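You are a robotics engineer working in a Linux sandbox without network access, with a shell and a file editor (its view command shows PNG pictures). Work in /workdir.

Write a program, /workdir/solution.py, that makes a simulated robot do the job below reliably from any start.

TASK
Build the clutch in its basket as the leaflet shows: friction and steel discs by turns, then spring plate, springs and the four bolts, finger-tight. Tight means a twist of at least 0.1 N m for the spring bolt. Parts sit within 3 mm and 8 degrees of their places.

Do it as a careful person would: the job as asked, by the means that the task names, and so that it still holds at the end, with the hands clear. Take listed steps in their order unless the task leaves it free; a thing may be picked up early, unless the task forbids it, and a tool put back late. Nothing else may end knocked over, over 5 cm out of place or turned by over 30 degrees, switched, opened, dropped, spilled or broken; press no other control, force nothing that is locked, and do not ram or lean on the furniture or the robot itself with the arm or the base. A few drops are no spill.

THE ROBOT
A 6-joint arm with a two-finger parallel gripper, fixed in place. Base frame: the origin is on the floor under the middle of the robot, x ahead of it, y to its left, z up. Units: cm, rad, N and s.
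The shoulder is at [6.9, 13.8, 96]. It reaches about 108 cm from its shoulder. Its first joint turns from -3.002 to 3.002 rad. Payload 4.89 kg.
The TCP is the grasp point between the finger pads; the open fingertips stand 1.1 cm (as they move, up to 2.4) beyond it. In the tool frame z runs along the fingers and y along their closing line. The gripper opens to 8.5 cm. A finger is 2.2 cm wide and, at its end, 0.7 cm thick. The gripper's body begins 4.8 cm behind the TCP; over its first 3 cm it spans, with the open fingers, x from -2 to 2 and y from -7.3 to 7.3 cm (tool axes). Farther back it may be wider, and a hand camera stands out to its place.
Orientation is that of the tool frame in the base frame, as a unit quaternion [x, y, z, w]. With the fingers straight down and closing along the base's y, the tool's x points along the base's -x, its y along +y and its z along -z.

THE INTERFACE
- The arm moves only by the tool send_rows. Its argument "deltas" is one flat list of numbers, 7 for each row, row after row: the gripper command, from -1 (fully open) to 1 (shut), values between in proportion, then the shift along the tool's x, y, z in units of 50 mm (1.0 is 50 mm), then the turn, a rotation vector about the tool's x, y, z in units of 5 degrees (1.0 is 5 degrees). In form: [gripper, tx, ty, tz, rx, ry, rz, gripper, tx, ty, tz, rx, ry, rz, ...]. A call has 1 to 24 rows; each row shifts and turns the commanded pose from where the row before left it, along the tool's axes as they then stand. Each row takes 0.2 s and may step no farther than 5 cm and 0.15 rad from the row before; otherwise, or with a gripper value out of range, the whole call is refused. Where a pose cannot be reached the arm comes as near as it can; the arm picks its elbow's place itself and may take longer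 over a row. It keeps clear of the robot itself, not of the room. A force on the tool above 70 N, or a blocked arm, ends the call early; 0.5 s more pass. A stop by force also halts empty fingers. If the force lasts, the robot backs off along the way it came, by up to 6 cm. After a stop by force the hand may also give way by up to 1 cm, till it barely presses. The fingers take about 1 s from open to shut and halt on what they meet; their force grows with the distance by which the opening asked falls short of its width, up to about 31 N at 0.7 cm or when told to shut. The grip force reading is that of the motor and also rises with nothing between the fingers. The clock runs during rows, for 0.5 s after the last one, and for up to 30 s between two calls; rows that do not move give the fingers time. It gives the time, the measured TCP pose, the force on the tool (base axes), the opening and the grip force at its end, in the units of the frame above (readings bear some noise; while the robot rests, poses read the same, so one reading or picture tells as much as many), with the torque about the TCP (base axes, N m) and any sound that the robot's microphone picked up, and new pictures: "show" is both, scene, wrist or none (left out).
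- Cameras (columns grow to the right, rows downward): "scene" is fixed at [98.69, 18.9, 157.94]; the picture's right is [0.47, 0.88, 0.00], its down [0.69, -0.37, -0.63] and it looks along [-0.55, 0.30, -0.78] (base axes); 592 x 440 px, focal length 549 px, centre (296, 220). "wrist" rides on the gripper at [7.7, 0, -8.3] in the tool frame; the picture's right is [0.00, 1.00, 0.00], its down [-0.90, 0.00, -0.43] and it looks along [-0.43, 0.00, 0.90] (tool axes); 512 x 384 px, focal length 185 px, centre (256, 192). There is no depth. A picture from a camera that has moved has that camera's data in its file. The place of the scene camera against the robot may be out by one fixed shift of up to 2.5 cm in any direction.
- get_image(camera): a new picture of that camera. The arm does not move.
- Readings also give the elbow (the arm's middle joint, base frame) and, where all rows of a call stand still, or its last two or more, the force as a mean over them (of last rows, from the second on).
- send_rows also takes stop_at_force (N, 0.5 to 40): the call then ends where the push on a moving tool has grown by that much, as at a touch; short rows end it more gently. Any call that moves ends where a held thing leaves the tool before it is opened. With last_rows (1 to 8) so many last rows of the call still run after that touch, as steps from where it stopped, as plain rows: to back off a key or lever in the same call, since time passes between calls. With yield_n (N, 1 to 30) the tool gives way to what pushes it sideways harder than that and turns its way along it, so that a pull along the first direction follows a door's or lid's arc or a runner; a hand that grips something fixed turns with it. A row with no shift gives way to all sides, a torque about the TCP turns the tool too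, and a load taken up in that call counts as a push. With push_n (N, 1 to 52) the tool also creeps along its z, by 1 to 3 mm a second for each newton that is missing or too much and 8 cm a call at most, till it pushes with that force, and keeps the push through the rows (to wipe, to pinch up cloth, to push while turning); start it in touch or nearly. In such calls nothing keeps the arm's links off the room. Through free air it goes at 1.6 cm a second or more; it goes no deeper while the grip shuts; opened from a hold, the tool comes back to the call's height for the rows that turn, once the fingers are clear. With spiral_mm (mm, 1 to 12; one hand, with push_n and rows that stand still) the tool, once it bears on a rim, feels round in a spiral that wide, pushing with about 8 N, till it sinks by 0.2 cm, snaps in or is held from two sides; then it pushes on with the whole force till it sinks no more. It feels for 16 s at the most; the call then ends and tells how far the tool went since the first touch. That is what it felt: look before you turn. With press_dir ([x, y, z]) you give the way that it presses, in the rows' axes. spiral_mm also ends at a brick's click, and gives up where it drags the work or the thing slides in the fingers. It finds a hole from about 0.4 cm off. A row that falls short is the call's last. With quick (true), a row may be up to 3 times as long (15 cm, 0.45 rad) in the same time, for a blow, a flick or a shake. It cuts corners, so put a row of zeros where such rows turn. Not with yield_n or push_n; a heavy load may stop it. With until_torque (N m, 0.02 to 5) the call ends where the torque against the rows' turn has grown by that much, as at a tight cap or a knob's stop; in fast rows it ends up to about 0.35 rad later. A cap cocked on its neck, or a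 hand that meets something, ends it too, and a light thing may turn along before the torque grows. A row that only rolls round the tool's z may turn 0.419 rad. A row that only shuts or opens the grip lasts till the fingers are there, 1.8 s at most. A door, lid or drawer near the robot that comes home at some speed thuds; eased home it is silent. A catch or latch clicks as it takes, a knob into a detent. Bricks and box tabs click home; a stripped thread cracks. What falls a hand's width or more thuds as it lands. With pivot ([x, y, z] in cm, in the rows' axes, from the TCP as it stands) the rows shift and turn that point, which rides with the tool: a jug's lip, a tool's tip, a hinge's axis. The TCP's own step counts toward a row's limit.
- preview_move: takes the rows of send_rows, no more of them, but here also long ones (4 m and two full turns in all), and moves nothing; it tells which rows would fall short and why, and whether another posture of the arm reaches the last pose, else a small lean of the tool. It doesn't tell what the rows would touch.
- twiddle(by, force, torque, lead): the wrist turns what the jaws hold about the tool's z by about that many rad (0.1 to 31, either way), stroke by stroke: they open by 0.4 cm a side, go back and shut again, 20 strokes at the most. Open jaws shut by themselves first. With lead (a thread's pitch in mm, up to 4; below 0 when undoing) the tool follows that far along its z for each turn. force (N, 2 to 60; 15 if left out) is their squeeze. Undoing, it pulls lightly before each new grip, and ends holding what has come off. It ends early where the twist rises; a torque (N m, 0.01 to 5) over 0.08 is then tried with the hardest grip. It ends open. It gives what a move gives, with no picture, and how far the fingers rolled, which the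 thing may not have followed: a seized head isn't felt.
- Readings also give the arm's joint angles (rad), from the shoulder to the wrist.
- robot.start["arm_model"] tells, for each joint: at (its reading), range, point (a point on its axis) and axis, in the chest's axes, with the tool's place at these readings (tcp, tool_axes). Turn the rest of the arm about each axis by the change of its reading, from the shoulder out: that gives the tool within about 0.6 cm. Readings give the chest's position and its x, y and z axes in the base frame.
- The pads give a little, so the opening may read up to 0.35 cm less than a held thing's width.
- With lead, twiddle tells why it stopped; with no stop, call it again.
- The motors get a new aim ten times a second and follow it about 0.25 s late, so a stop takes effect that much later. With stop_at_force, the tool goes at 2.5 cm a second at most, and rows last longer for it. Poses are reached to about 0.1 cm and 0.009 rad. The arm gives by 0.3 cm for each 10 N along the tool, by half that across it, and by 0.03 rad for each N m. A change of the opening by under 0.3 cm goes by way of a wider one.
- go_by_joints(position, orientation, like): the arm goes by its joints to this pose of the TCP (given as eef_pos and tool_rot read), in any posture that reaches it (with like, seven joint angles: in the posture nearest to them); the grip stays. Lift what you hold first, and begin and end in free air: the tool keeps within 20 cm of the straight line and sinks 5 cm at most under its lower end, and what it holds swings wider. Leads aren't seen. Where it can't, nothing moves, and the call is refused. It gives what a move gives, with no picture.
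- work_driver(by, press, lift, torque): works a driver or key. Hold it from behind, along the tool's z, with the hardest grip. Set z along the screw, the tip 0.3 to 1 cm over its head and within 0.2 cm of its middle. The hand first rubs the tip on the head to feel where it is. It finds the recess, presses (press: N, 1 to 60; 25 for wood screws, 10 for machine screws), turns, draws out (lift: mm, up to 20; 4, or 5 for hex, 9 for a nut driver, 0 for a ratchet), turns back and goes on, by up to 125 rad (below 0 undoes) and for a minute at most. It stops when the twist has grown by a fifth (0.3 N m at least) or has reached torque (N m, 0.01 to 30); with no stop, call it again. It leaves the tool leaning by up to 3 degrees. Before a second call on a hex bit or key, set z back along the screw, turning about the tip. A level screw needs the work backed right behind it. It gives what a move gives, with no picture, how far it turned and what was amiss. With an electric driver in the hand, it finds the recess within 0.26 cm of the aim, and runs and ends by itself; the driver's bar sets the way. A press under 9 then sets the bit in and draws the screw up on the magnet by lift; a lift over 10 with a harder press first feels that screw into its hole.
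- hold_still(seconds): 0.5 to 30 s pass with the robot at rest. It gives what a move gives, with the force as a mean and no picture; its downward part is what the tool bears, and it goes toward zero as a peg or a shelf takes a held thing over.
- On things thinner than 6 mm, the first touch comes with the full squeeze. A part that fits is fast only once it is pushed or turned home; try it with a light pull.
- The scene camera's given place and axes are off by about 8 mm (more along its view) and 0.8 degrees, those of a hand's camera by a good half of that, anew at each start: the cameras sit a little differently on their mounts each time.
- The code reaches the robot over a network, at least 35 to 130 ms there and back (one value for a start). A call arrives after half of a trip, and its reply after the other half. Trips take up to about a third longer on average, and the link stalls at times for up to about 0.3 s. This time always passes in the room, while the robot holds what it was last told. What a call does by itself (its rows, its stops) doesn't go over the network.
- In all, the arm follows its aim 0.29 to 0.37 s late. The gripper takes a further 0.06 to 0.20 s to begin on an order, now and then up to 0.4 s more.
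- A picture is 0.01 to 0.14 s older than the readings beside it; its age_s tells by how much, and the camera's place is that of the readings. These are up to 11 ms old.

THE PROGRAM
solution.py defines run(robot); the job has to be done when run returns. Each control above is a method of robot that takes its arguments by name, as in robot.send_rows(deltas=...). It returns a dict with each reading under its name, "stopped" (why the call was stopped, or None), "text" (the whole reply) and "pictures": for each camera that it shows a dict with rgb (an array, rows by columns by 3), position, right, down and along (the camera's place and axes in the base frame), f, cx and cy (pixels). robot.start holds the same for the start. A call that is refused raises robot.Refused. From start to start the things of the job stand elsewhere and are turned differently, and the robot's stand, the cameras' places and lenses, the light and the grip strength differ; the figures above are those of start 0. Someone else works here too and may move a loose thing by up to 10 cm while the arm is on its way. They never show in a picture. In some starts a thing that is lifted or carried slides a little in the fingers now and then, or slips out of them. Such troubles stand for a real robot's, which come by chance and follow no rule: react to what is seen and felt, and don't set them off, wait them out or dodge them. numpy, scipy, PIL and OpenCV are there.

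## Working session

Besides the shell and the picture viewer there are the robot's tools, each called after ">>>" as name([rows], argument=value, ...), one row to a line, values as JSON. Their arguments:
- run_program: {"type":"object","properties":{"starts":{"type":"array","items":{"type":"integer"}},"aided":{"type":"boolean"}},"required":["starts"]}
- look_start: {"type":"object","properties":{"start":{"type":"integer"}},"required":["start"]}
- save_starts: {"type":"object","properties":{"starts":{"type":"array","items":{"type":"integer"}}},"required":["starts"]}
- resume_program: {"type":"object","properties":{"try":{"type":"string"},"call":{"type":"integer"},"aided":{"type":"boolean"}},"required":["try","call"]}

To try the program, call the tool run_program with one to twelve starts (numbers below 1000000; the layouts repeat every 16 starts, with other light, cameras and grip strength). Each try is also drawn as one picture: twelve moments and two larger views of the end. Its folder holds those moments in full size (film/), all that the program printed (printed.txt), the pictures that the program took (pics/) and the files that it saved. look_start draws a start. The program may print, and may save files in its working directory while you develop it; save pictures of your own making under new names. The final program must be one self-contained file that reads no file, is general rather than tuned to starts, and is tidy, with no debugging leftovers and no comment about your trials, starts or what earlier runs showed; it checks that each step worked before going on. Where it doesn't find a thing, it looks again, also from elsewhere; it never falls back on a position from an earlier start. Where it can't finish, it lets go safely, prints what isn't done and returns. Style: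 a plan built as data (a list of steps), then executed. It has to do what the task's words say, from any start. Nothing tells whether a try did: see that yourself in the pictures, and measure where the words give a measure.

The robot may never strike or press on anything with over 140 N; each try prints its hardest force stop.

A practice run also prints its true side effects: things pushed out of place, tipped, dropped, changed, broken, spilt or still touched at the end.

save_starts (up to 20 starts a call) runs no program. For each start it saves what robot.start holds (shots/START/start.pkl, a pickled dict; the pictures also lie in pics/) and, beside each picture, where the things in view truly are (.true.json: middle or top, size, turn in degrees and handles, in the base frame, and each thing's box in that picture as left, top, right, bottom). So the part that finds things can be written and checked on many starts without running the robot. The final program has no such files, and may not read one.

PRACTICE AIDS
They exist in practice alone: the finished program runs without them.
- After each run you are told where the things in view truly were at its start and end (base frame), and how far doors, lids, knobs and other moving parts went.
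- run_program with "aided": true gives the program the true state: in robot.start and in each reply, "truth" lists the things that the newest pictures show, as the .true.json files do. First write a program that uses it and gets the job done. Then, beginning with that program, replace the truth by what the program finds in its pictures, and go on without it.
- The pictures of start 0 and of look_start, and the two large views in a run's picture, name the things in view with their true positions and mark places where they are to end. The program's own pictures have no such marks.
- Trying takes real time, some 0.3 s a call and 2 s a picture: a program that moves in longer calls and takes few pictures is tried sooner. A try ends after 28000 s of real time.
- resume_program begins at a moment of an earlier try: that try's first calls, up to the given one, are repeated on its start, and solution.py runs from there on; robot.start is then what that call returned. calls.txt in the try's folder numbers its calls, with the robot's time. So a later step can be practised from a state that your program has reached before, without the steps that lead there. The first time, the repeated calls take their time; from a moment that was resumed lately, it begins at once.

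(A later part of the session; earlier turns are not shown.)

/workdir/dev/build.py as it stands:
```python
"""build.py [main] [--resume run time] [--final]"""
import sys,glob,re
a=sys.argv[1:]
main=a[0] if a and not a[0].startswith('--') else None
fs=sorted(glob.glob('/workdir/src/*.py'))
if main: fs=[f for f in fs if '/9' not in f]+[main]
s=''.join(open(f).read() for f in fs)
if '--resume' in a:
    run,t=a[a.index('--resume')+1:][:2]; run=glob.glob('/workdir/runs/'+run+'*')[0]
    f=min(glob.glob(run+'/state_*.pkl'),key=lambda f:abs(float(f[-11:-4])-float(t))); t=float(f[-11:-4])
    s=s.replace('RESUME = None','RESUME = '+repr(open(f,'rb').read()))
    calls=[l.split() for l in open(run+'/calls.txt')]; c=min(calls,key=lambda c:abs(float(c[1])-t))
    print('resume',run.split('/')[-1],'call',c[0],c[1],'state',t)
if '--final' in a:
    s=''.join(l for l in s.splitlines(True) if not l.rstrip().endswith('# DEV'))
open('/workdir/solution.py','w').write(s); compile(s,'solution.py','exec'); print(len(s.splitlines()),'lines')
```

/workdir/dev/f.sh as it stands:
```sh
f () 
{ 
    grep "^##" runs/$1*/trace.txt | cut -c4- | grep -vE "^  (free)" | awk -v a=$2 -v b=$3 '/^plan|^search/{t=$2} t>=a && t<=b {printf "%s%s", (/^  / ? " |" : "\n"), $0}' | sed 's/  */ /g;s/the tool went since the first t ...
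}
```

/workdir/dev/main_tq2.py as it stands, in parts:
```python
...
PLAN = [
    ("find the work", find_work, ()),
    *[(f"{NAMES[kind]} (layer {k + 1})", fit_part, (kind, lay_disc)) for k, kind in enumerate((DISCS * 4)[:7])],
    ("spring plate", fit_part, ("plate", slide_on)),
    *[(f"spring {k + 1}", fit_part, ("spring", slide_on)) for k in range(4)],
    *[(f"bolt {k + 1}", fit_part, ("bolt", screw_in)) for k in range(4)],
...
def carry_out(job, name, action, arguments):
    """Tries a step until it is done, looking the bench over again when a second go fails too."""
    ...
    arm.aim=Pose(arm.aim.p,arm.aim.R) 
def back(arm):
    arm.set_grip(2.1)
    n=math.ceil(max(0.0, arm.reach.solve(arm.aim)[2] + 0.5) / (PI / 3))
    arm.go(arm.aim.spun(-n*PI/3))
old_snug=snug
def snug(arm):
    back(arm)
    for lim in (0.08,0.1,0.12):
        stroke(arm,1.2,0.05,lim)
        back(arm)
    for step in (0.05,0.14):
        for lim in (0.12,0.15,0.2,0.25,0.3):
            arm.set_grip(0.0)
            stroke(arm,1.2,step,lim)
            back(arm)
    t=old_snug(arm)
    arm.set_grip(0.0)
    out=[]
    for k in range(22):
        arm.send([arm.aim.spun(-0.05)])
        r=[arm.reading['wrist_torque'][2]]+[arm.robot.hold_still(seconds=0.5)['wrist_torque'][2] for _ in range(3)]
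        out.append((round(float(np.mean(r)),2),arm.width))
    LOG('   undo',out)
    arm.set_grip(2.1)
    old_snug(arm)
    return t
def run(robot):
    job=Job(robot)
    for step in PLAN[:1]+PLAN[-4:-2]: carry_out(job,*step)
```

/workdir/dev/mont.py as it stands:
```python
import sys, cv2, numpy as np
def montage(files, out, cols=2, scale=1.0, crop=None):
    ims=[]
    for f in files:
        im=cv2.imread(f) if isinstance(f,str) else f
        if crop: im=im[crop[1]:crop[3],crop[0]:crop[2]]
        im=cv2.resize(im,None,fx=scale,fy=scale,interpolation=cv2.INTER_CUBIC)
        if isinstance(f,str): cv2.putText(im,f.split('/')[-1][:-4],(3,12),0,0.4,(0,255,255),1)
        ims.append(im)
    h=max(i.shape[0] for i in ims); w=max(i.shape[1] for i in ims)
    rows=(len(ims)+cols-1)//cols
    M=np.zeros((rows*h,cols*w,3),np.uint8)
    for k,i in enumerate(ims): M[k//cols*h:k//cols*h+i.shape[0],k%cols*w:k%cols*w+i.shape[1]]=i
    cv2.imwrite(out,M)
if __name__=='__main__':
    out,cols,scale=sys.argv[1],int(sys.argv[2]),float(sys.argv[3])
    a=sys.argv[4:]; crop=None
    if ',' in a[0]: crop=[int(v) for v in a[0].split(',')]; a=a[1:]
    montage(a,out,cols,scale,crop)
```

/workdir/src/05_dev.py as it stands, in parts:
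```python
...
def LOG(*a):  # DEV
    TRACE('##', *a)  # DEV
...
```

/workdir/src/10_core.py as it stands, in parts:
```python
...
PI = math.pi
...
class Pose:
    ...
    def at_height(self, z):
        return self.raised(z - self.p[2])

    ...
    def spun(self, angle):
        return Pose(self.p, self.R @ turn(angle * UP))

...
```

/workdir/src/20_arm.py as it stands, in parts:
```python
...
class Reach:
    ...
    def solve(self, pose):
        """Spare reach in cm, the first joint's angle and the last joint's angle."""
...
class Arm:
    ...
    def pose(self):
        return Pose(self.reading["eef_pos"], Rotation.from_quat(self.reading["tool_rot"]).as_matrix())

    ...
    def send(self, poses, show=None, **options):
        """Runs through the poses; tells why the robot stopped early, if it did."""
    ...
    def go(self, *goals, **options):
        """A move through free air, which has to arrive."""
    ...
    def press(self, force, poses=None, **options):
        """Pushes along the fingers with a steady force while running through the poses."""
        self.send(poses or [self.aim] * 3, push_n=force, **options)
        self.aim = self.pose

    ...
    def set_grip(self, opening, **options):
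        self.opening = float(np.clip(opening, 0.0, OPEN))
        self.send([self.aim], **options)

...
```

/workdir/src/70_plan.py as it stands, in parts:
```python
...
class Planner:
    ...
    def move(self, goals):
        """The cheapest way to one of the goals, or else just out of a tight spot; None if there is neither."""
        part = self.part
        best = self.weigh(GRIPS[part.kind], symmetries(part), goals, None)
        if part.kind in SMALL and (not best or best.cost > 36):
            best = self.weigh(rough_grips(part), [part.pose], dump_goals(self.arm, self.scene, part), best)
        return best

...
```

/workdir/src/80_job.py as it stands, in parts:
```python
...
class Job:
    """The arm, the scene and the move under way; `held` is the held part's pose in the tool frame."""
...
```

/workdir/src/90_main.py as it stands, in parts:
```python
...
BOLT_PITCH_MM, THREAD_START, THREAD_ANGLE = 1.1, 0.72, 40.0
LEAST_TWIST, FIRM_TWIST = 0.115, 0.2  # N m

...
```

>>> run_program(starts=[60])

```text
start 60: the program ran to its end; ended at 1093 s after 547 calls; force stops 0; side effects: none; picture: runs/029_start60/film.png
truly, at the start (base frame, cm): friction disc middle [23.8, 56.0, 75.5], turned 4.0 degrees; toothed steel disc middle [61.3, 57.8, 75.5], turned 7.0 degrees; friction disc middle [9.4, 55.0, 75.5], turned 26.0 degrees; toothed steel disc middle [75.7, 57.8, 75.5], turned 21.0 degrees; friction disc middle [22.9, 70.3, 75.5], turned 48.0 degrees; toothed steel disc middle [61.3, 72.2, 75.5], turned 35.0 degrees; friction disc middle [8.5, 69.4, 75.5], turned 70.0 degrees; spring plate middle [65.2, 75.8, 76.6], turned 62.0 degrees; clutch spring middle [29.6, 53.2, 75.8], turned -48.0 degrees; clutch spring middle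 [40.9, 62.9, 75.2], turned 85.0 degrees; clutch spring middle [45.3, 57.9, 77.1], turned 0.0 degrees; clutch spring middle [55.7, 54.8, 75.8], turned -156.0 degrees; spring bolt middle [43.8, 46.7, 75.1], turned 0.0 degrees; spring bolt middle [38.6, 48.5, 75.1], turned -83.0 degrees; spring bolt middle [49.3, 46.9, 75.1], turned -152.0 degrees; spring bolt middle [58.8, 47.6, 75.1], turned -87.0 degrees
truly, at the end (base frame, cm): friction disc middle [23.8, 56.0, 75.5], turned 4.0 degrees; toothed steel disc middle [61.3, 57.8, 75.5], turned 7.0 degrees; friction disc middle [9.4, 55.0, 75.5], turned 26.0 degrees; toothed steel disc middle [75.7, 57.8, 75.5], turned 21.0 degrees; friction disc middle [22.9, 70.3, 75.5], turned 48.0 degrees; toothed steel disc middle [61.3, 72.2, 75.5], turned 35.0 degrees; friction disc middle [8.5, 69.4, 75.5], turned 70.0 degrees; spring plate middle [65.2, 75.8, 76.6], turned 62.0 degrees; clutch spring middle [29.6, 53.2, 75.8], turned -48.0 degrees; clutch spring middle [40.9, 62.9, 75.2], turned 85.0 degrees; clutch spring middle [45.3, 57.9, 77.1], turned 0.0 degrees; clutch spring middle [55.7, 54.8, 75.8], turned -156.0 degrees; spring bolt middle [41.2, 74.8, 82.2], turned 0.0 degrees; spring bolt middle [44.8, 74.8, 82.2], turned -91.0 degrees; spring bolt middle [49.3, 46.9, 75.1], turned -152.0 degrees; spring bolt middle [58.8, 47.6, 75.1], turned -87.0 degrees
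```

```bash
cd /workdir && grep "stroke\|snug\|undo\|twiddle\|tight" runs/029_start60/trace.txt | grep "^##" | cut -c1-420
```

```text
##   twiddle 146.4 [44.82, 74.81, 85.29] 19.024 7 None None
##   twiddle 208.2 [44.87, 74.83, 85.08] 15.708 6 None None
##   twiddle 246.3 [44.84, 74.85, 84.93] 4.573 4 it turns too hard, or the strokes slip, at about 0.17 N m None
##    stroke 1.2 0.05 0.08 turned 1.15 w 2.1 tq 0.0 
##    stroke 1.2 0.05 0.1 turned 1.15 w 2.1 tq 0.03 
##    stroke 1.2 0.05 0.12 turned 1.14 w 2.1 tq -0.01 
##    stroke 1.2 0.05 0.12 turned 0.07 w 1.24 tq 0.01 stopped in row 3: the torque grew by the amount asked; the commanded pose is now the measured one
##    stroke 1.2 0.05 0.15 turned 0.02 w 1.24 tq 0.04 stopped in row 3: the torque grew by the amount asked; the commanded pose is now the measured one
##    stroke 1.2 0.05 0.2 turned 1.14 w 1.27 tq 0.15 
##    stroke 1.2 0.05 0.25 turned 1.14 w 1.33 tq 0.19 
##    stroke 1.2 0.05 0.3 turned 1.15 w 1.37 tq 0.14 
##    stroke 1.2 0.14 0.12 turned 0.73 w 1.23 tq 0.01 stopped in row 7: the torque grew by the amount asked; the commanded pose is now the measured one
##    stroke 1.2 0.14 0.15 turned 0.03 w 1.24 tq 0.04 stopped in row 2: the torque grew by the amount asked; the commanded pose is now the measured one
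##    stroke 1.2 0.14 0.2 turned 1.12 w 1.27 tq 0.21 
##    stroke 1.2 0.14 0.25 turned 1.11 w 1.33 tq 0.16 
##    stroke 1.2 0.14 0.3 turned 1.12 w 1.33 tq 0.22 
##   snug 22.1 1.35 [0.1, 0.09, 0.08, 0.07, 0.03, 0.0, -0.03, -0.02, -0.05, -0.07, 0.07, 0.16, 0.16, 0.14]
##    undo [(0.03, 1.28), (0.09, 1.28), (0.1, 1.23), (-0.02, 1.2), (-0.12, 1.2), (-0.12, 1.2), (-0.09, 1.23), (-0.08, 1.23), (-0.09, 1.23), (-0.11, 1.23), (-0.09, 1.23), (-0.06, 1.23), (-0.05, 1.23), (-0.04, 1.21), (-0.01, 1.21), (-0.01, 1.21), (-0.0, 1.21), (-0.01, 1.21), (-0.01, 1.21), (0.01, 1.21), (-0.02, 1.21), (-0.02, 1.21)]
##   snug 21.8 1.34 [0.0, 0.0, 0.07, 0.02, 0.03, 0.05, 0.04, 0.07, 0.06, 0.07, 0.09, 0.1, 0.1, 0.15, 0.16, 0.12, 0.11]
##   tight 0.157 0.14
##   twiddle 666.1 [41.18, 74.83, 85.42] 19.024 7 None None
##   twiddle 729.6 [41.16, 74.86, 85.06] 15.708 6 None None
##   twiddle 757.7 [41.16, 74.81, 84.97] 5.271 3 None None
##    stroke 1.2 0.05 0.08 turned 1.15 w 2.13 tq 0.03 
##    stroke 1.2 0.05 0.1 turned 1.15 w 2.13 tq -0.03 
##    stroke 1.2 0.05 0.12 turned 1.15 w 2.13 tq -0.01 
##    stroke 1.2 0.05 0.12 turned 0.06 w 1.19 tq 0.0 stopped in row 3: the torque grew by the amount asked; the commanded pose is now the measured one
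##    stroke 1.2 0.05 0.15 turned 0.02 w 1.21 tq 0.01 stopped in row 3: the torque grew by the amount asked; the commanded pose is now the measured one
##    stroke 1.2 0.05 0.2 turned 1.14 w 1.27 tq 0.16 
##    stroke 1.2 0.05 0.25 turned 1.14 w 1.34 tq 0.16 
##    stroke 1.2 0.05 0.3 turned 1.15 w 1.37 tq 0.12 
##    stroke 1.2 0.14 0.12 turned 0.75 w 1.22 tq 0.02 stopped in row 8: the torque grew by the amount asked; the commanded pose is now the measured one
##    stroke 1.2 0.14 0.15 turned 1.11 w 1.28 tq 0.18 
##    stroke 1.2 0.14 0.2 turned 1.12 w 1.32 tq 0.18 
##    stroke 1.2 0.14 0.25 turned 1.11 w 1.3 tq 0.13 
##    stroke 1.2 0.14 0.3 turned 1.12 w 1.37 tq 0.18 
##   snug 22.3 1.35 [0.09, 0.06, 0.07, 0.06, 0.02, 0.0, 0.03, -0.05, -0.11, 0.07, 0.14, 0.15, 0.13, 0.12]
##    undo [(0.01, 1.33), (0.08, 1.29), (0.06, 1.29), (0.1, 1.22), (-0.02, 1.2), (-0.09, 1.2), (-0.1, 1.23), (-0.12, 1.23), (-0.11, 1.23), (-0.12, 1.23), (-0.09, 1.23), (-0.09, 1.23), (-0.09, 1.23), (-0.07, 1.23), (-0.03, 1.15), (-0.03, 1.15), (-0.03, 1.15), (-0.0, 1.15), (0.01, 1.15), (-0.01, 1.15), (-0.01, 1.15), (-0.03, 1.15)]
##   snug 22.4 1.31 [0.02, 0.02, -0.03, 0.05, -0.02, 0.06, 0.07, 0.07, 0.07, 0.1, 0.1, 0.13, 0.15, 0.16, 0.12, 0.11]
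##   tight 0.147 0.12
```

```bash
cd /workdir && . dev/f.sh; f 028_start60 1435 1560 120 | head -50; echo; f 028_start60 926 960 120; echo;  f 028_start60 2299 2340 120
```

```text
(no output)
```

```bash
cd /workdir && cat dev/f.sh; awk '$1=="send" && (($2>1435 && $2<1530) || ($2>926 && $2<962) || ($2>2299 && $2<2345))' runs/028_start60/trace.txt | cut -c1-110
```

```text
f () 
{ 
    grep "^##" runs/$1*/trace.txt | cut -c4- | grep -vE "^  (free)" | awk -v a=$2 -v b=$3 '/^plan|^search/{t=$2} t>=a && t<=b {printf "%s%s", (/^  / ? " |" : "\n"), $0}' | sed 's/  */ /g;s/the tool went since the first touch//g;s/spiral_mm/sp/g;s/ lean 0 0 tilt 0 \[\]//;s/the twist at the wrist rose to the torque asked for/TQ/g;s/ None//g;s/twiddle/tw/g' | cut -c1-${4:-600}
}
send 929.4 [44.85 74.8  84.95] [44.85, 74.78, 84.93] [0.2, -0.2, -0.1] 1.91 1.91  
send 930.7 [44.85 74.8  84.95] [44.83, 74.81, 84.94] [-1.4, 1.1, 0.0] 0.0 1.35  
send 931.7 [44.85 74.8  84.95] [44.84, 74.82, 84.94] [0.8, 1.1, 0.7] 0.0 1.35  
send 932.6 [44.85 74.8  84.95] [44.85, 74.82, 84.94] [-0.2, 2.5, -1.0] 0.0 1.31  
send 933.6 [44.85 74.8  84.95] [44.83, 74.8, 84.95] [1.2, 2.9, -0.1] 0.0 1.24  
send 934.7 [44.85 74.8  84.95] [44.85, 74.82, 84.95] [0.1, 0.6, 0.1] 0.0 1.2  
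send 938.8 [44.85 74.8  84.95] [44.85, 74.83, 84.95] [0.4, -0.4, -0.4] 0.0 1.26  
send 945.1 [44.85 74.8  84.95] [44.84, 74.82, 84.95] [1.8, 2.2, -0.5] 0.0 1.29  
send 952.6 [44.85 74.8  84.95] [44.82, 74.82, 84.95] [0.0, 0.0, -0.6] 0.0 1.29  
send 958.9 [44.85 74.8  84.95] [44.84, 74.81, 84.96] [-0.8, -1.4, -0.3] 0.0 1.31  
send 1437.7 [41.14 71.11 85.  ] [41.13, 71.11, 84.99] [0.1, 0.3, 1.0] 2.17 2.17  
send 1439.1 [41.14 71.11 85.  ] [41.17, 71.07, 84.97] [-0.8, 0.5, 0.1] 0.0 1.28  
send 1440.0 [41.14 71.11 85.  ] [41.16, 71.07, 84.97] [-0.3, 0.4, -0.8] 0.0 1.28  
send 1446.3 [41.14 71.11 85.  ] [41.15, 71.06, 84.97] [-0.4, 0.1, -0.5] 0.0 1.32  
send 1451.6 [41.14 71.11 85.  ] [41.15, 71.11, 84.98] [-1.0, -4.7, 0.2] 0.0 1.37  
send 1458.0 [41.14 71.11 85.  ] [41.17, 71.13, 84.98] [0.7, -1.8, -1.0] 0.0 1.37  
send 1464.2 [41.14 71.11 85.  ] [41.18, 71.12, 84.98] [0.0, -0.1, 0.1] 0.0 1.37  
send 1466.3 [41.14 71.11 85.  ] [41.17, 71.12, 84.98] [0.2, -0.3, -0.1] 0.0 1.37  
send 1468.3 [41.14 71.11 85.  ] [41.17, 71.11, 84.98] [0.1, 0.1, 0.2] 0.0 1.37  
send 1470.3 [41.14 71.11 85.  ] [41.16, 71.11, 84.98] [0.4, -0.2, -0.7] 0.0 1.37  
send 1471.3 [41.14 71.11 85.  ] [41.16, 71.11, 84.98] [0.1, 0.2, 0.3] 0.0 1.37  
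send 1472.3 [41.14 71.11 85.  ] [41.15, 71.11, 84.98] [0.3, 1.3, 0.8] 0.0 1.37  
send 1473.2 [41.14 71.11 85.  ] [41.16, 71.1, 84.98] [0.5, -0.1, 0.6] 0.0 1.33  
send 1474.2 [41.14 71.11 85.  ] [41.16, 71.11, 84.98] [-0.8, -0.5, 0.6] 0.0 1.28  
send 1476.1 [41.14 71.11 85.  ] [41.15, 71.1, 84.98] [-1.0, -1.0, 1.0] 0.0 1.21  
send 1477.0 [41.14 71.11 85.  ] [41.15, 71.11, 84.99] [0.8, 0.1, 0.4] 0.0 1.19  
send 1478.0 [41.14 71.11 85.  ] [41.15, 71.11, 84.99] [0.8, 0.2, -0.2] 0.0 1.25  
send 1484.3 [41.14 71.11 85.  ] [41.15, 71.12, 85.0] [-0.3, -0.3, -0.5] 0.0 1.26  
send 1490.9 [41.14 71.11 85.  ] [41.15, 71.12, 85.01] [0.2, 0.0, 0.4] 0.0 1.26  
send 1497.2 [41.14 71.11 85.  ] [41.15, 71.12, 85.01] [-0.3, 0.0, -0.5] 0.0 1.33  
send 1503.5 [41.14 71.11 85.  ] [41.15, 71.13, 85.02] [-0.5, 0.2, -1.1] 0.0 1.35  
send 1509.8 [41.14 71.11 85.  ] [41.16, 71.12, 85.03] [-1.7, 3.2, -0.1] 0.0 1.35  
send 1516.3 [41.14 71.11 85.  ] [41.16, 71.13, 85.03] [-0.9, 0.1, 0.9] 0.0 1.35  
send 1522.5 [41.14 71.11 85.  ] [41.15, 71.13, 85.03] [0.0, -0.2, 0.9] 0.0 1.35  
send 1523.4 [41.14 71.11 85.  ] [41.17, 71.12, 85.03] [-2.0, 2.7, 0.4] 0.0 1.35  
send 1524.4 [41.14 71.11 85.  ] [41.18, 71.12, 85.03] [-0.9, -0.1, -0.4] 0.0 1.35  
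send 1525.3 [41.14 71.11 85.  ] [41.17, 71.12, 85.03] [0.0, 0.1, -0.2] 0.0 1.35  
send 1526.3 [41.14 71.11 85.  ] [41.16, 71.13, 85.03] [-0.9, -0.4, 1.1] 0.0 1.31  
send 1527.2 [41.14 71.11 85.  ] [41.15, 71.13, 85.03] [0.0, 0.1, -0.1] 0.0 1.31  
send 1528.2 [41.14 71.11 85.  ] [41.18, 71.14, 85.03] [-0.1, -0.4, -0.4] 0.0 1.28  
send 1529.2 [41.14 71.11 85.  ] [41.17, 71.14, 85.03] [0.4, 0.8, -0.2] 0.0 1.22  
send 2301.0 [44.74 71.12 84.97] [44.74, 71.12, 84.97] [0.9, -0.1, 0.6] 1.99 1.99  
send 2302.4 [44.74 71.12 84.97] [44.74, 71.12, 84.97] [0.6, -0.1, 0.9] 0.0 1.37  
send 2303.3 [44.74 71.12 84.97] [44.73, 71.12, 84.97] [0.0, -0.2, 0.1] 0.0 1.4  
send 2304.3 [44.74 71.12 84.97] [44.73, 71.13, 84.97] [-0.4, 0.2, -0.1] 0.0 1.37  
send 2305.2 [44.74 71.12 84.97] [44.72, 71.12, 84.96] [-0.9, 0.9, 0.0] 0.0 1.37  
send 2307.3 [44.74 71.12 84.97] [44.72, 71.13, 84.96] [0.1, 0.1, 0.0] 0.0 1.37  
send 2308.2 [44.74 71.12 84.97] [44.71, 71.14, 84.96] [0.7, 0.6, -0.1] 0.0 1.34  
send 2309.2 [44.74 71.12 84.97] [44.71, 71.15, 84.96] [-0.1, -0.1, -0.4] 0.0 1.34  
send 2310.2 [44.74 71.12 84.97] [44.71, 71.15, 84.96] [-0.3, -0.3, 0.0] 0.0 1.28  
send 2311.1 [44.74 71.12 84.97] [44.7, 71.16, 84.96] [-0.3, -0.7, 0.3] 0.0 1.26  
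send 2312.1 [44.74 71.12 84.97] [44.7, 71.17, 84.96] [-0.2, 0.1, 0.4] 0.0 1.17  
send 2318.6 [44.74 71.12 84.97] [44.71, 71.17, 84.96] [-0.6, 0.8, 0.4] 0.0 1.2  
send 2324.9 [44.74 71.12 84.97] [44.73, 71.17, 84.96] [0.6, 0.6, 1.1] 0.0 1.3  
send 2331.3 [44.74 71.12 84.97] [44.77, 71.15, 84.97] [-2.0, -1.8, 0.3] 0.0 1.35  
send 2338.2 [44.74 71.12 84.97] [44.77, 71.15, 84.98] [-0.5, -0.3, 0.4] 2.13 2.14  
send 2339.6 [44.74 71.12 87.47] [44.76, 71.13, 87.45] [-0.4, -0.4, -0.7] 2.13 2.14  
send 2340.9 [44.74 71.12 87.47] [44.83, 71.05, 87.45] [0.6, -0.3, -0.3] 0.4 0.4  
send 2343.5 [44.74 71.12 85.37] [44.82, 71.19, 85.8] [0.6, 0.0, 0.8] 0.4 0.49 stopped in row 9: the force on t
send 2344.8 [44.82 71.19 88.3 ] [44.75, 71.14, 88.32] [0.1, 0.6, 0.3] 0.4 0.49  
```

```bash
cd /workdir && python3 - <<'EOF'
s=open('src/90_main.py').read()
s=s[:s.index('def run(robot)')]
s+='''
def back(arm):
    arm.set_grip(2.4)
    n=math.ceil(max(0.0, arm.reach.solve(arm.aim)[2] + 0.5) / (PI / 3))
    arm.go(arm.aim.spun(-n*PI/3))
def tq(arm):
    r=[arm.reading['wrist_torque'][2]]+[arm.robot.hold_still(seconds=0.5)['wrist_torque'][2] for _ in range(3)]
    return round(float(np.mean(r)),2)
def undo(arm):
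    arm.set_grip(0.0)
    out=[]
    for k in range(16):
        arm.send([arm.aim.spun(-0.08)])
        out.append(tq(arm))
    LOG('   undo',out, 'sum',round(sum(min(0,o) for o in out),2))
    arm.set_grip(2.1)
old_snug=snug
def snug(arm):
    z=arm.aim.p[2]
    t=old_snug(arm)
    undo(arm)
    for push in (15,30):
        back(arm)
        arm.set_grip(0.0)
        arm.press(push)
        out=[]
        for k in range(26):
            arm.press(push,[arm.aim.spun(0.1)])
            out.append((tq(arm),arm.width))
        LOG('   push',push,round(arm.pose.p[2]-z,2),arm.reading['force'],out)
        arm.move(arm.aim.at_height(z),step=0.3,rest=2)
        undo(arm)
    back(arm)
    arm.move(arm.aim.at_height(z-0.45),step=0.2,stop_at_force=3)
    arm.set_grip(0.0)
    out=[]
    for k in range(20):
        arm.send([arm.aim.spun(0.1)])
        out.append((tq(arm),arm.width))
    LOG('   flange',round(arm.pose.p[2]-z,2),out)
    arm.set_grip(2.4)
    arm.move(arm.aim.at_height(z),step=0.3,rest=2)
    undo(arm)
    old_snug(arm)
    return t
def run(robot):
    job=Job(robot)
    for step in PLAN[:1]+PLAN[-4:-2]: carry_out(job,*step)
'''
open('dev/main_tq2.py','w').write(s)
EOF
python3 dev/build.py dev/main_tq2.py
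```

```text
2116 lines
```

>>> run_program(starts=[60])

```text
start 60: the program ran to its end; ended at 2465 s after 1861 calls; force stops 0; side effects: none; picture: runs/030_start60/film.png
truly, at the start (base frame, cm): friction disc middle [23.8, 56.0, 75.5], turned 4.0 degrees; toothed steel disc middle [61.3, 57.8, 75.5], turned 7.0 degrees; friction disc middle [9.4, 55.0, 75.5], turned 26.0 degrees; toothed steel disc middle [75.7, 57.8, 75.5], turned 21.0 degrees; friction disc middle [22.9, 70.3, 75.5], turned 48.0 degrees; toothed steel disc middle [61.3, 72.2, 75.5], turned 35.0 degrees; friction disc middle [8.5, 69.4, 75.5], turned 70.0 degrees; spring plate middle [65.2, 75.8, 76.6], turned 62.0 degrees; clutch spring middle [29.6, 53.2, 75.8], turned -48.0 degrees; clutch spring middle [40.9, 62.9, 75.2], turned 85.0 degrees; clutch spring middle [45.3, 57.9, 77.1], turned 0.0 degrees; clutch spring middle [55.7, 54.8, 75.8], turned -156.0 degrees; spring bolt middle [43.8, 46.7, 75.1], turned 0.0 degrees; spring bolt middle [38.6, 48.5, 75.1], turned -83.0 degrees; spring bolt middle [49.3, 46.9, 75.1], turned -152.0 degrees; spring bolt middle [58.8, 47.6, 75.1], turned -87.0 degrees
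truly, at the end (base frame, cm): friction disc middle [23.8, 56.0, 75.5], turned 4.0 degrees; toothed steel disc middle [61.3, 57.8, 75.5], turned 7.0 degrees; friction disc middle [9.4, 55.0, 75.5], turned 26.0 degrees; toothed steel disc middle [75.7, 57.8, 75.5], turned 21.0 degrees; friction disc middle [22.9, 70.3, 75.5], turned 48.0 degrees; toothed steel disc middle [61.3, 72.2, 75.5], turned 35.0 degrees; friction disc middle [8.5, 69.4, 75.5], turned 70.0 degrees; spring plate middle [65.2, 75.8, 76.6], turned 62.0 degrees; clutch spring middle [29.6, 53.2, 75.8], turned -48.0 degrees; clutch spring middle [40.9, 62.9, 75.2], turned 85.0 degrees; clutch spring middle [45.3, 57.9, 77.1], turned 0.0 degrees; clutch spring middle [55.7, 54.8, 75.8], turned -156.0 degrees; spring bolt middle [41.2, 74.8, 82.2], turned -13.0 degrees; spring bolt middle [44.8, 74.8, 82.2], turned -90.0 degrees; spring bolt middle [49.3, 46.9, 75.1], turned -152.0 degrees; spring bolt middle [58.8, 47.6, 75.1], turned -87.0 degrees
bolt 2: the arm was stopped: fell short
```

```bash
cd /workdir && grep "push\|snug\|undo\|twiddle\|tight\|flange\|trouble" runs/030_start60/trace.txt | grep "^##" | cut -c1-520
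```

```text
##   twiddle 139.9 [44.87, 74.91, 85.42] 19.024 7 None None
##   twiddle 202.0 [44.86, 74.88, 85.14] 15.708 6 None None
##   twiddle 238.6 [44.85, 74.8, 85.12] 4.555 4 it turns too hard, or the strokes slip, at about 0.18 N m None
##   snug 21.6 1.32 [-0.01, -0.1, 0.02, 0.09, 0.11, 0.16, 0.14, 0.13]
##    undo [0.03, 0.06, -0.02, -0.09, -0.09, -0.1, -0.1, -0.07, -0.03, -0.03, -0.01, 0.01, 0.0, -0.02, -0.03, -0.03] sum -0.62
##    push 15 -0.27 [-1.9, -5.2, 14.6] [(0.01, 1.17), (0.01, 1.17), (-0.01, 1.17), (0.0, 1.17), (0.01, 1.17), (0.0, 1.17), (0.03, 1.17), (0.08, 1.17), (0.06, 1.17), (0.04, 1.17), (0.18, 1.23), (0.16, 1.28), (0.16, 1.29), (0.14, 1.38), (0.12, 1.38), (0.1, 1.38), (0.03, 1.38), (0.04, 1.32), (0.02, 1.28), (-0.02, 1.25), (0.16, 1.2), (0.15, 1.28), (0.18, 1.31), (0.11, 1.36), (0.11, 1.36), (0.08, 1.4)]
##    undo [-0.03, -0.04, -0.02, 0.0, 0.01, -0.01, -0.1, -0.1, -0.06, -0.06, -0.05, -0.03, -0.03, -0.01, -0.03, -0.02] sum -0.59
##    push 30 -3.62 [-5.8, -8.9, 29.5] [(0.02, 1.86), (0.02, 1.86), (0.0, 1.81), (0.03, 1.84), (0.13, 1.84), (0.2, 1.84), (0.21, 1.8), (0.32, 1.8), (0.2, 1.8), (0.31, 1.82), (0.27, 1.81), (0.19, 1.81), (0.27, 1.81), (0.26, 1.83), (0.34, 1.83), (0.27, 1.88), (0.22, 1.88), (0.25, 1.93), (0.31, 1.96), (0.27, 1.96), (0.3, 1.92), (0.37, 1.97), (0.37, 1.97), (0.26, 1.99), (0.23, 1.93), (0.3, 1.93)]
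##    undo [-0.06, -0.11, -0.15, -0.03, -0.05, -0.01, -0.02, 0.01, -0.0, -0.01, 0.02, -0.01, -0.01, -0.02, -0.02, 0.0] sum -0.5
##    flange -0.21 [(-0.02, 1.88), (-0.0, 1.88), (0.01, 1.84), (-0.02, 1.84), (-0.0, 1.84), (0.01, 1.84), (0.02, 1.84), (0.04, 1.84), (0.06, 1.84), (0.03, 1.78), (0.07, 1.78), (-0.03, 1.36), (-0.06, 1.29), (-0.05, 1.27), (0.05, 1.19), (0.19, 1.25), (0.11, 1.31), (0.11, 1.31), (0.09, 1.35), (0.04, 1.35)]
##    undo [-0.04, -0.03, 0.03, 0.06, 0.11, -0.05, -0.11, -0.09, -0.1, -0.07, -0.04, -0.04, -0.01, -0.02, -0.03, -0.03] sum -0.66
##   snug 22.1 1.31 [0.01, 0.04, 0.02, 0.0, 0.02, 0.06, 0.02, 0.07, 0.09, 0.09, 0.1, 0.1, 0.17, 0.14, 0.14]
##   tight 0.163 0.13
##   twiddle 1048.1 [41.18, 74.8, 85.33] 19.024 7 None None
##   twiddle 1110.3 [41.19, 74.8, 85.05] 15.708 6 None None
##   twiddle 1154.7 [41.28, 74.8, 84.94] 3.805 5 the twist at the wrist rose to the torque asked for None
##   snug 21.6 1.37 [0.1, 0.09, 0.07, 0.07, 0.0, 0.02, 0.01, 0.01, -0.02, -0.04, 0.06, 0.15, 0.17, 0.16, 0.13]
##    undo [0.04, 0.08, 0.07, -0.1, -0.1, -0.1, -0.08, -0.08, -0.02, -0.02, -0.02, -0.03, -0.03, -0.01, -0.01, -0.03] sum -0.63
##    push 15 -0.13 [2.0, 0.9, 13.6] [(0.01, 1.2), (0.01, 1.2), (0.01, 1.2), (0.0, 1.2), (0.01, 1.2), (0.03, 1.2), (0.07, 1.2), (0.06, 1.2), (0.12, 1.2), (0.11, 1.2), (0.17, 1.24), (0.11, 1.29), (0.16, 1.35), (0.11, 1.35), (0.05, 1.42), (0.08, 1.34), (0.04, 1.34), (0.03, 1.34), (-0.03, 1.27), (0.03, 1.25), (0.15, 1.25), (0.14, 1.28), (0.15, 1.32), (0.14, 1.37), (0.12, 1.37), (0.06, 1.37)]
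##    undo [-0.06, -0.03, -0.04, -0.02, 0.02, 0.07, -0.12, -0.07, -0.1, -0.08, -0.06, -0.01, -0.0, 0.01, -0.02, 0.0] sum -0.61
##    push 30 -0.13 [-1.9, -8.3, 31.3] [(-0.02, 1.18), (0.0, 1.18), (-0.01, 1.18), (0.03, 1.18), (0.07, 1.18), (0.07, 1.18), (0.07, 1.18), (0.21, 1.23), (0.2, 1.28), (0.17, 1.32), (0.16, 1.36), (0.15, 1.36), (0.15, 1.36), (0.1, 1.36), (0.1, 1.3), (0.07, 1.27), (0.07, 1.24), (0.2, 1.21), (0.19, 1.28), (0.26, 1.34), (0.21, 1.37), (0.22, 1.37), (0.13, 1.41), (0.1, 1.36), (0.11, 1.36), (0.11, 1.31)]
##    undo [-0.08, -0.07, -0.06, -0.05, -0.02, -0.01, -0.01, -0.02, -0.01, 0.01, -0.02, -0.03, -0.02, -0.02, 0.0, 0.01] sum -0.42
## trouble: the arm was stopped: fell short
##   twiddle 1735.5 [41.2, 74.85, 85.0] 6.824 8 the twist at the wrist rose to the torque asked for None
##   snug 21.4 1.38 [0.08, 0.06, 0.05, 0.07, 0.05, 0.03, -0.04, -0.07, -0.01, 0.07, 0.15, 0.16, 0.15, 0.1]
##    undo [0.02, 0.08, 0.06, -0.06, -0.1, -0.1, -0.09, -0.07, -0.06, -0.01, -0.03, 0.0, -0.02, -0.01, -0.01, -0.0] sum -0.56
##    push 15 -0.13 [-1.4, -7.9, 14.5] [(0.0, 1.2), (0.01, 1.2), (-0.01, 1.2), (0.0, 1.2), (-0.01, 1.2), (0.02, 1.2), (0.03, 1.2), (0.03, 1.2), (0.1, 1.2), (0.08, 1.2), (0.21, 1.26), (0.14, 1.31), (0.15, 1.35), (0.11, 1.35), (0.1, 1.35), (0.06, 1.35), (0.05, 1.35), (0.02, 1.31), (-0.01, 1.26), (0.04, 1.19), (0.23, 1.25), (0.19, 1.28), (0.17, 1.32), (0.15, 1.37), (0.13, 1.37), (0.09, 1.37)]
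##    undo [-0.03, -0.05, -0.0, -0.03, 0.01, 0.1, -0.08, -0.07, -0.09, -0.06, -0.05, -0.03, -0.02, -0.01, -0.02, -0.02] sum -0.56
##    push 30 -3.41 [-1.1, -21.2, 30.6] [(0.01, 1.85), (0.02, 1.78), (0.04, 1.78), (0.05, 1.78), (0.13, 1.87), (0.2, 1.91), (0.26, 1.91), (0.27, 1.98), (0.26, 1.99), (0.28, 1.99), (0.28, 1.99), (0.35, 1.99), (0.29, 1.99), (0.22, 1.99), (0.27, 1.99), (0.23, 2.04), (0.38, 1.99), (0.48, 1.99), (0.41, 1.99), (0.76, 1.99), (0.29, 1.99), (0.32, 1.85), (0.31, 1.8), (0.31, 1.8), (0.35, 1.86), (0.43, 1.86)]
##    undo [-0.07, -0.04, -0.08, -0.15, -0.13, -0.08, -0.05, -0.04, -0.03, -0.03, -0.03, -0.01, 0.01, -0.03, 0.0, -0.01] sum -0.78
##    flange -0.48 [(0.01, 1.87), (0.01, 1.87), (-0.01, 1.87), (0.02, 1.87), (0.02, 1.87), (0.06, 1.87), (0.07, 1.87), (0.1, 1.87), (0.12, 1.87), (0.12, 1.87), (0.05, 1.87), (0.14, 1.87), (0.16, 1.87), (0.09, 1.87), (0.07, 1.87), (0.12, 1.87), (0.15, 1.87), (0.11, 1.87), (0.06, 1.87), (0.1, 1.87)]
##    undo [-0.05, -0.02, 0.02, 0.03, 0.06, 0.03, -0.1, -0.1, -0.09, -0.1, -0.08, -0.04, -0.01, -0.03, -0.04, -0.0] sum -0.66
##   snug 21.9 1.31 [0.01, 0.03, 0.02, 0.02, 0.06, 0.04, 0.07, 0.07, 0.1, 0.1, 0.1, 0.16, 0.16, 0.16]
##   tight 0.158 0.12
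```

```bash
cd /workdir && sed -i 's/LEAST_TWIST, FIRM_TWIST = 0.115, 0.2/LEAST_TWIST, FIRM_TWIST = 0.11, 0.2/' src/90_main.py; . dev/f.sh; f 028_start52 480 2000 420; awk '$1=="picture" && $3>749 && $3<950' runs/028_start53/trace.txt | tr '\n' ';'; cat dev/lib.py
```

```text
plan 500.5 spring [-7.5 -9.6 0.8] rest 36.8 w 1.65 lean 35 44 tilt 11 ['spring']
trouble: the fingers met something above the spring
plan 525.1 spring [-5. -8.9 0.8] rest 37.2 w 1.65 lean 20 59 tilt 11 ['spring']
plan 525.1 spring [-7.5 -9.6 0.8] rest 38.0 w 1.65 lean 20 59 tilt 11 ['spring'] | refit spring [-0.02 -0.01 -0. ] tilt 90 90.0 share 0.75 0.72
plan 570.1 spring [-7.6 -9.6 0.8] rest 37.6 w 1.65 lean 20 59 tilt 11 ['spring']
trouble: the fingers met something above the spring | looks 0.0 36
search 618.6 {'friction': 0, 'steel': 0, 'plate': 0, 'spring': 2, 'bolt': 4}
plan 618.6 spring [-7.5 -9.7 0.8] rest 31.3 w 1.65 lean 15 0 tilt 90 [] | refit spring [ 0. 0.04 -0.01] tilt 90 90.0 share 0.67 0.59
plan 656.9 spring [-7.5 -9.6 0.8] rest 31.7 w 1.65 lean 15 0 tilt 90 [] | took [-0.11 0.02 -0.03] 1.65 | in hand [0. 0. 0.] [0. 0. 0.] 0.15 1.65
plan 684.9 spring [-19.9 -4.7 1.4] rest 14.4 w 1.65 lean 45 34 tilt 11 [] | refit spring [-0.04 0.16 -0. ] tilt 90 90.0 share 0.55 0.67
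plan 713.1 spring [-20. -4.6 1.4] rest 14.4 w 1.65 lean 45 34 tilt 11 [] | took [ 0.04 -0.04 0.07] 1.66 | in hand [0. 0. 0.] [0. 0. 0.] 0.07 1.66
plan 750.4 spring [-20. -4.7 1.8] basket 0.1 w 1.65 | refit spring [-0.33 -0.14 0.01] tilt 0 0.0 share 0.69 0.87
plan 762.1 spring [-20.3 -4.8 1.9] basket 0.1 w 1.65 | took [0.03 0.01 0.03] 1.58 | in hand [-0.12 -0. -0. ] [-0. 0. -0.] 0.89 1.58 | lowered -0.01 [-1.1, 0.1, 3.0] | looks 1.0 36
plan 781.1 spring [-4.5 -8.9 0.8] rest 14.6 w 1.65 lean 20 59 tilt 11 [] | refit spring [ 0.02 0.07 -0.01] tilt 90 90.0 share 0.75 0.76
plan 796.0 spring [-4.5 -8.8 0.8] rest 14.8 w 1.65 lean 20 59 tilt 11 [] | took [ 0.02 0. -0.05] 1.68 | in hand [-0.05 0. -0.13] [-0. -0. 0.] 0.35 1.68
plan 826.3 spring [-19.7 -9.7 1.8] basket 0.1 w 1.65 | refit spring [ 0.26 -0.06 0.01] tilt 0 0.0 share 0.66 0.84
plan 839.3 spring [-19.4 -9.8 1.9] basket 0.1 w 1.65 | took [-0.03 0. 0.04] 1.69 | in hand [-0.18 0. 0. ] [-0. 0. 0.] 0.72 1.66 | lowered -0.15 [0.2, 0.7, 0.5] | looks 1.0 36
plan 862.2 bolt [ 2.2 -18.7 1.9] basket 0.1 w 1.33 | refit bolt [ 0.01 -0.05 -0.01] tilt 0 0.0 share 0.81 1.0
plan 871.2 bolt [ 2.2 -18.8 1.9] basket 0.2 w 1.33 | took [-0.01 -0.02 -0.01] 1.36 | in hand [ 0.07 -0. -0. ] [0. 0. 0.] 0.81 1.36 | lowered 0.04 [-0.7, 0.0, -1.7] | tw 954.2 [44.84, 74.86, 85.84] 16.232 8 | tw 1019.0 [44.85, 74.83, 85.22] 15.708 6 | tw 1058.0 [44.77, 74.88, 85.13] 8.063 4 | snug 27.9 1.29 [0.02, -0.01, 0.04, 0.02, 0.04, 0.01, 0.01, 0.06, 0.0, 0.0, 0.07, 0.0, 0.02, 0.03, 0.07, 0.18, 0.2] | tight 0.20
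plan 1099.9 bolt [ -2.4 -18.8 1.9] basket 0.2 w 1.33 | refit bolt [-0.04 -0.04 -0. ] tilt 0 0.0 share 0.78 1.0
plan 1110.8 bolt [ -2.4 -18.8 1.9] basket 0.2 w 1.33 | took [-0.02 -0.01 -0.03] 1.42 | in hand [ 0.09 0. -0. ] [ 0. 0. -0.] 0.61 1.42 | lowered -0.05 [0.8, -0.6, -0.3] | tw 1191.8 [41.18, 74.88, 85.36] 19.024 7 | tw 1256.5 [41.18, 74.87, 85.11] 15.708 6 | tw 1300.7 [41.16, 74.8, 84.99] 3.456 5 TQ | snug 27.3 1.23 [0.07, 0.06, 0.0, -0.01, -0.03, -0.04, -0.06, 0.02, 0.13, 0.21] | tight 0.207 0.11 | looks 1.0 36
plan 1338.5 bolt [ 6.8 -18.7 1.9] basket 0.2 w 1.33 | refit bolt [-0.05 -0.03 0. ] tilt 0 0.0 share 0.8 1.02
plan 1347.2 bolt [ 6.8 -18.7 1.9] basket 0.2 w 1.33 | took [ 0.1 -0.03 0.02] 1.38 | in hand [ 0.1 -0. -0. ] [0. 0. 0.] 0.95 1.38 | lowered 0.3 [0.5, -1.1, -0.6] | press {} [] | lowered -0.14 [2.2, -4.0, 3.7] | tw 1431.1 [41.2, 71.14, 85.23] 19.024 7 | tw 1493.7 [41.14, 71.15, 84.99] 15.708 6 | tw 1529.4 [41.16, 71.19, 84.91] 3.962 4 TQ | snug 28.0 1.27 [0.11, 0.11, 0.11, 0.09, 0.09, 0.07, 0.06, 0.06, 0.06, -0.01, 0.0
plan 1676.2 bolt [ -7.3 -24.8 1.2] basket 0.0 w 1.33 | refit bolt [0.01 0.01 0. ] tilt 0 0.0 share 0.88 1.11
plan 1687.5 bolt [ -7.3 -24.8 1.2] basket 0.0 w 1.33 | took [-0. 0.06 -0.02] 1.19 | in hand [ 0.16 0. -0. ] [ 0. 0. -0.] 0.74 1.19 | lowered 0.65 [1.3, -1.2, 0.2] | press {} [] | lowered 0.63 [1.4, -3.0, 6.1] | press {'sp': 3} [': [0.06, -0.09, -0.4]'] | lowered 0.24 [0.6, 0.2, 0.9] | press {} [] | lowered 0.24 [-0.3, -1.7, 7.2] | press {'sp': 5} [': [-0.01, -0.03, -0.01]'] | lowered 0.23 [0.3, 0.4, 0.6] | press {} [
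trouble: the bolt does not enter its post
trouble: the arm was stopped: stopped in row 4: the held thing left the tool; the commanded pose is now the measured one | looks 1.0 36 | stands 0.71 | tw 1798.9 [44.83, 71.16, 85.33] 19.024 7 | tw 1861.7 [44.87, 71.18, 85.14] 15.708 6 | tw 1904.1 [44.87, 71.2, 85.17] 3.456 5 TQ | snug 27.9 1.36 [0.11, 0.08, 0.07, 0.07, 0.03, 0.0, -0.05, -0.07, -0.03, 0.1, 0.2, 0.2, 0.19, 0.15] | tight 0.2 0.13
picture 104 749.9;picture 105 770.1;picture 106 782.4;picture 107 785.1;picture 108 795.1;picture 109 802.2;picture 110 808.7;picture 111 811.9;picture 112 815.6;picture 113 818.0;picture 114 821.4;picture 115 823.6;picture 116 828.3;picture 117 832.5;picture 118 835.1;picture 119 869.4;picture 120 872.1;picture 121 882.0;picture 122 888.8;picture 123 894.2;picture 124 896.5;picture 125 900.1;picture 126 902.6;picture 127 905.2;picture 128 907.6;picture 129 909.9;picture 130 912.9;picture 131 938.6;picture 132 941.4;picture 133 945.4;import sys, glob, pickle, json, time, os
sys.path.insert(0, 'dev')
from mont import montage
def TRACE(*a): pass
def LOG(*a): print(*a)
def KEEP(*a): pass
def SAVE(*a): pass
exec(''.join(l for l in open('src/05_dev.py').read().split('def _flat')[1].join(['def _flat','']).split('def SAVE')[0]))
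for _f in sorted(glob.glob('src/[1-8]*.py')): exec(compile(open(_f).read(), _f, 'exec'))
def loadv(f):
    d = pickle.load(open(f, 'rb'))
    v = View(d['picture'], Pose(*d['fix']), d['width']); v.tool = Pose(*d['tool']); v.truth = d['truth']; v.name = f; v.rgb = v.rgb * d.get('gains', 1); v.time = d['time']
    if 'hand_mask' in globals(): v.free = hand_mask(v)
    return v
def loadrun(r): return [loadv(f) for f in sorted(glob.glob(r + '/v*.pkl'))]
def bgr(im): return np.ascontiguousarray(np.clip(im, 0, 255).astype(np.uint8)[:, :, ::-1])
def truth(s): return json.load(open(f'shots/{s % 16}/pics/000_scene.true.json'))['things']
RUNS = {int(r.split('start')[1]): r for r in glob.glob('runs/00[78]_*')}
def survey(s):
    vs=loadrun(RUNS[s]); p,R,h,discs=pickle.load(open('dev/cals.pkl','rb'))[s]
    for v in vs: v.fix=Pose(p,R); v.free=hand_mask(v)
    return vs,h,[(k,Pose(p,R)) for k,p,R in discs]
def frame(discs):
    F=np.mean([p.p for k,p in discs if k=='friction'],0); S=np.mean([p.p for k,p in discs if k=='steel'],0)
    C=(F+S)/2; u=unit((S-F)*[1,1,0]); n=np.cross(UP,u)
    if n@(C-[6,0,0])<0: n=-n
    return C,u,n
def draw(im,v,pts,col=(0,255,0),sc=1,off=(0,0)):
    for q in v.project(pts).reshape(-1,2):
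        x,y=(q-off+0.5)*sc-0.5
        if -5<x<im.shape[1]+5 and -5<y<im.shape[0]+5: cv2.circle(im,(int(round(x*16)),int(round(y*16))),12,col,-1,cv2.LINE_AA,4)
def zoom(v,point,half=60,sc=4,pts=(),cols=((0,255,0),(0,0,255),(255,0,255),(255,255,0))):
    c=np.rint(v.project(point)).astype(int)
    im=cv2.copyMakeBorder(bgr(v.rgb),600,600,600,600,0); c=np.clip(c,-400,900)
    im=cv2.resize(im[c[1]-half+600:c[1]+half+600,c[0]-half+600:c[0]+half+600],None,fx=sc,fy=sc,interpolation=cv2.INTER_CUBIC)
    for p,col in zip(pts,cols): draw(im,v,p,col,sc,c-half)
    return im
def basket_of(s): return Pose(*pickle.load(open('dev/baskets.pkl','rb'))[s])
def survey2(s):
    vs,h,discs=survey(s); B=basket_of(s); g=grey_gains(vs,B)
    for v in vs: v.rgb=v.rgb*g
    return vs,h,discs,B
def taxis(t): return t['tilt']

def rundir(r): return glob.glob('runs/'+r+'*')[0]
def V(r,k): return loadv(rundir(r)+'/v%03d.pkl'%k)
def state(r,t):
    f=min(glob.glob(rundir(r)+'/state_*.pkl'),key=lambda f:abs(float(f[-11:-4])-t)); return _unflat(pickle.load(open(f,'rb')),{})
```

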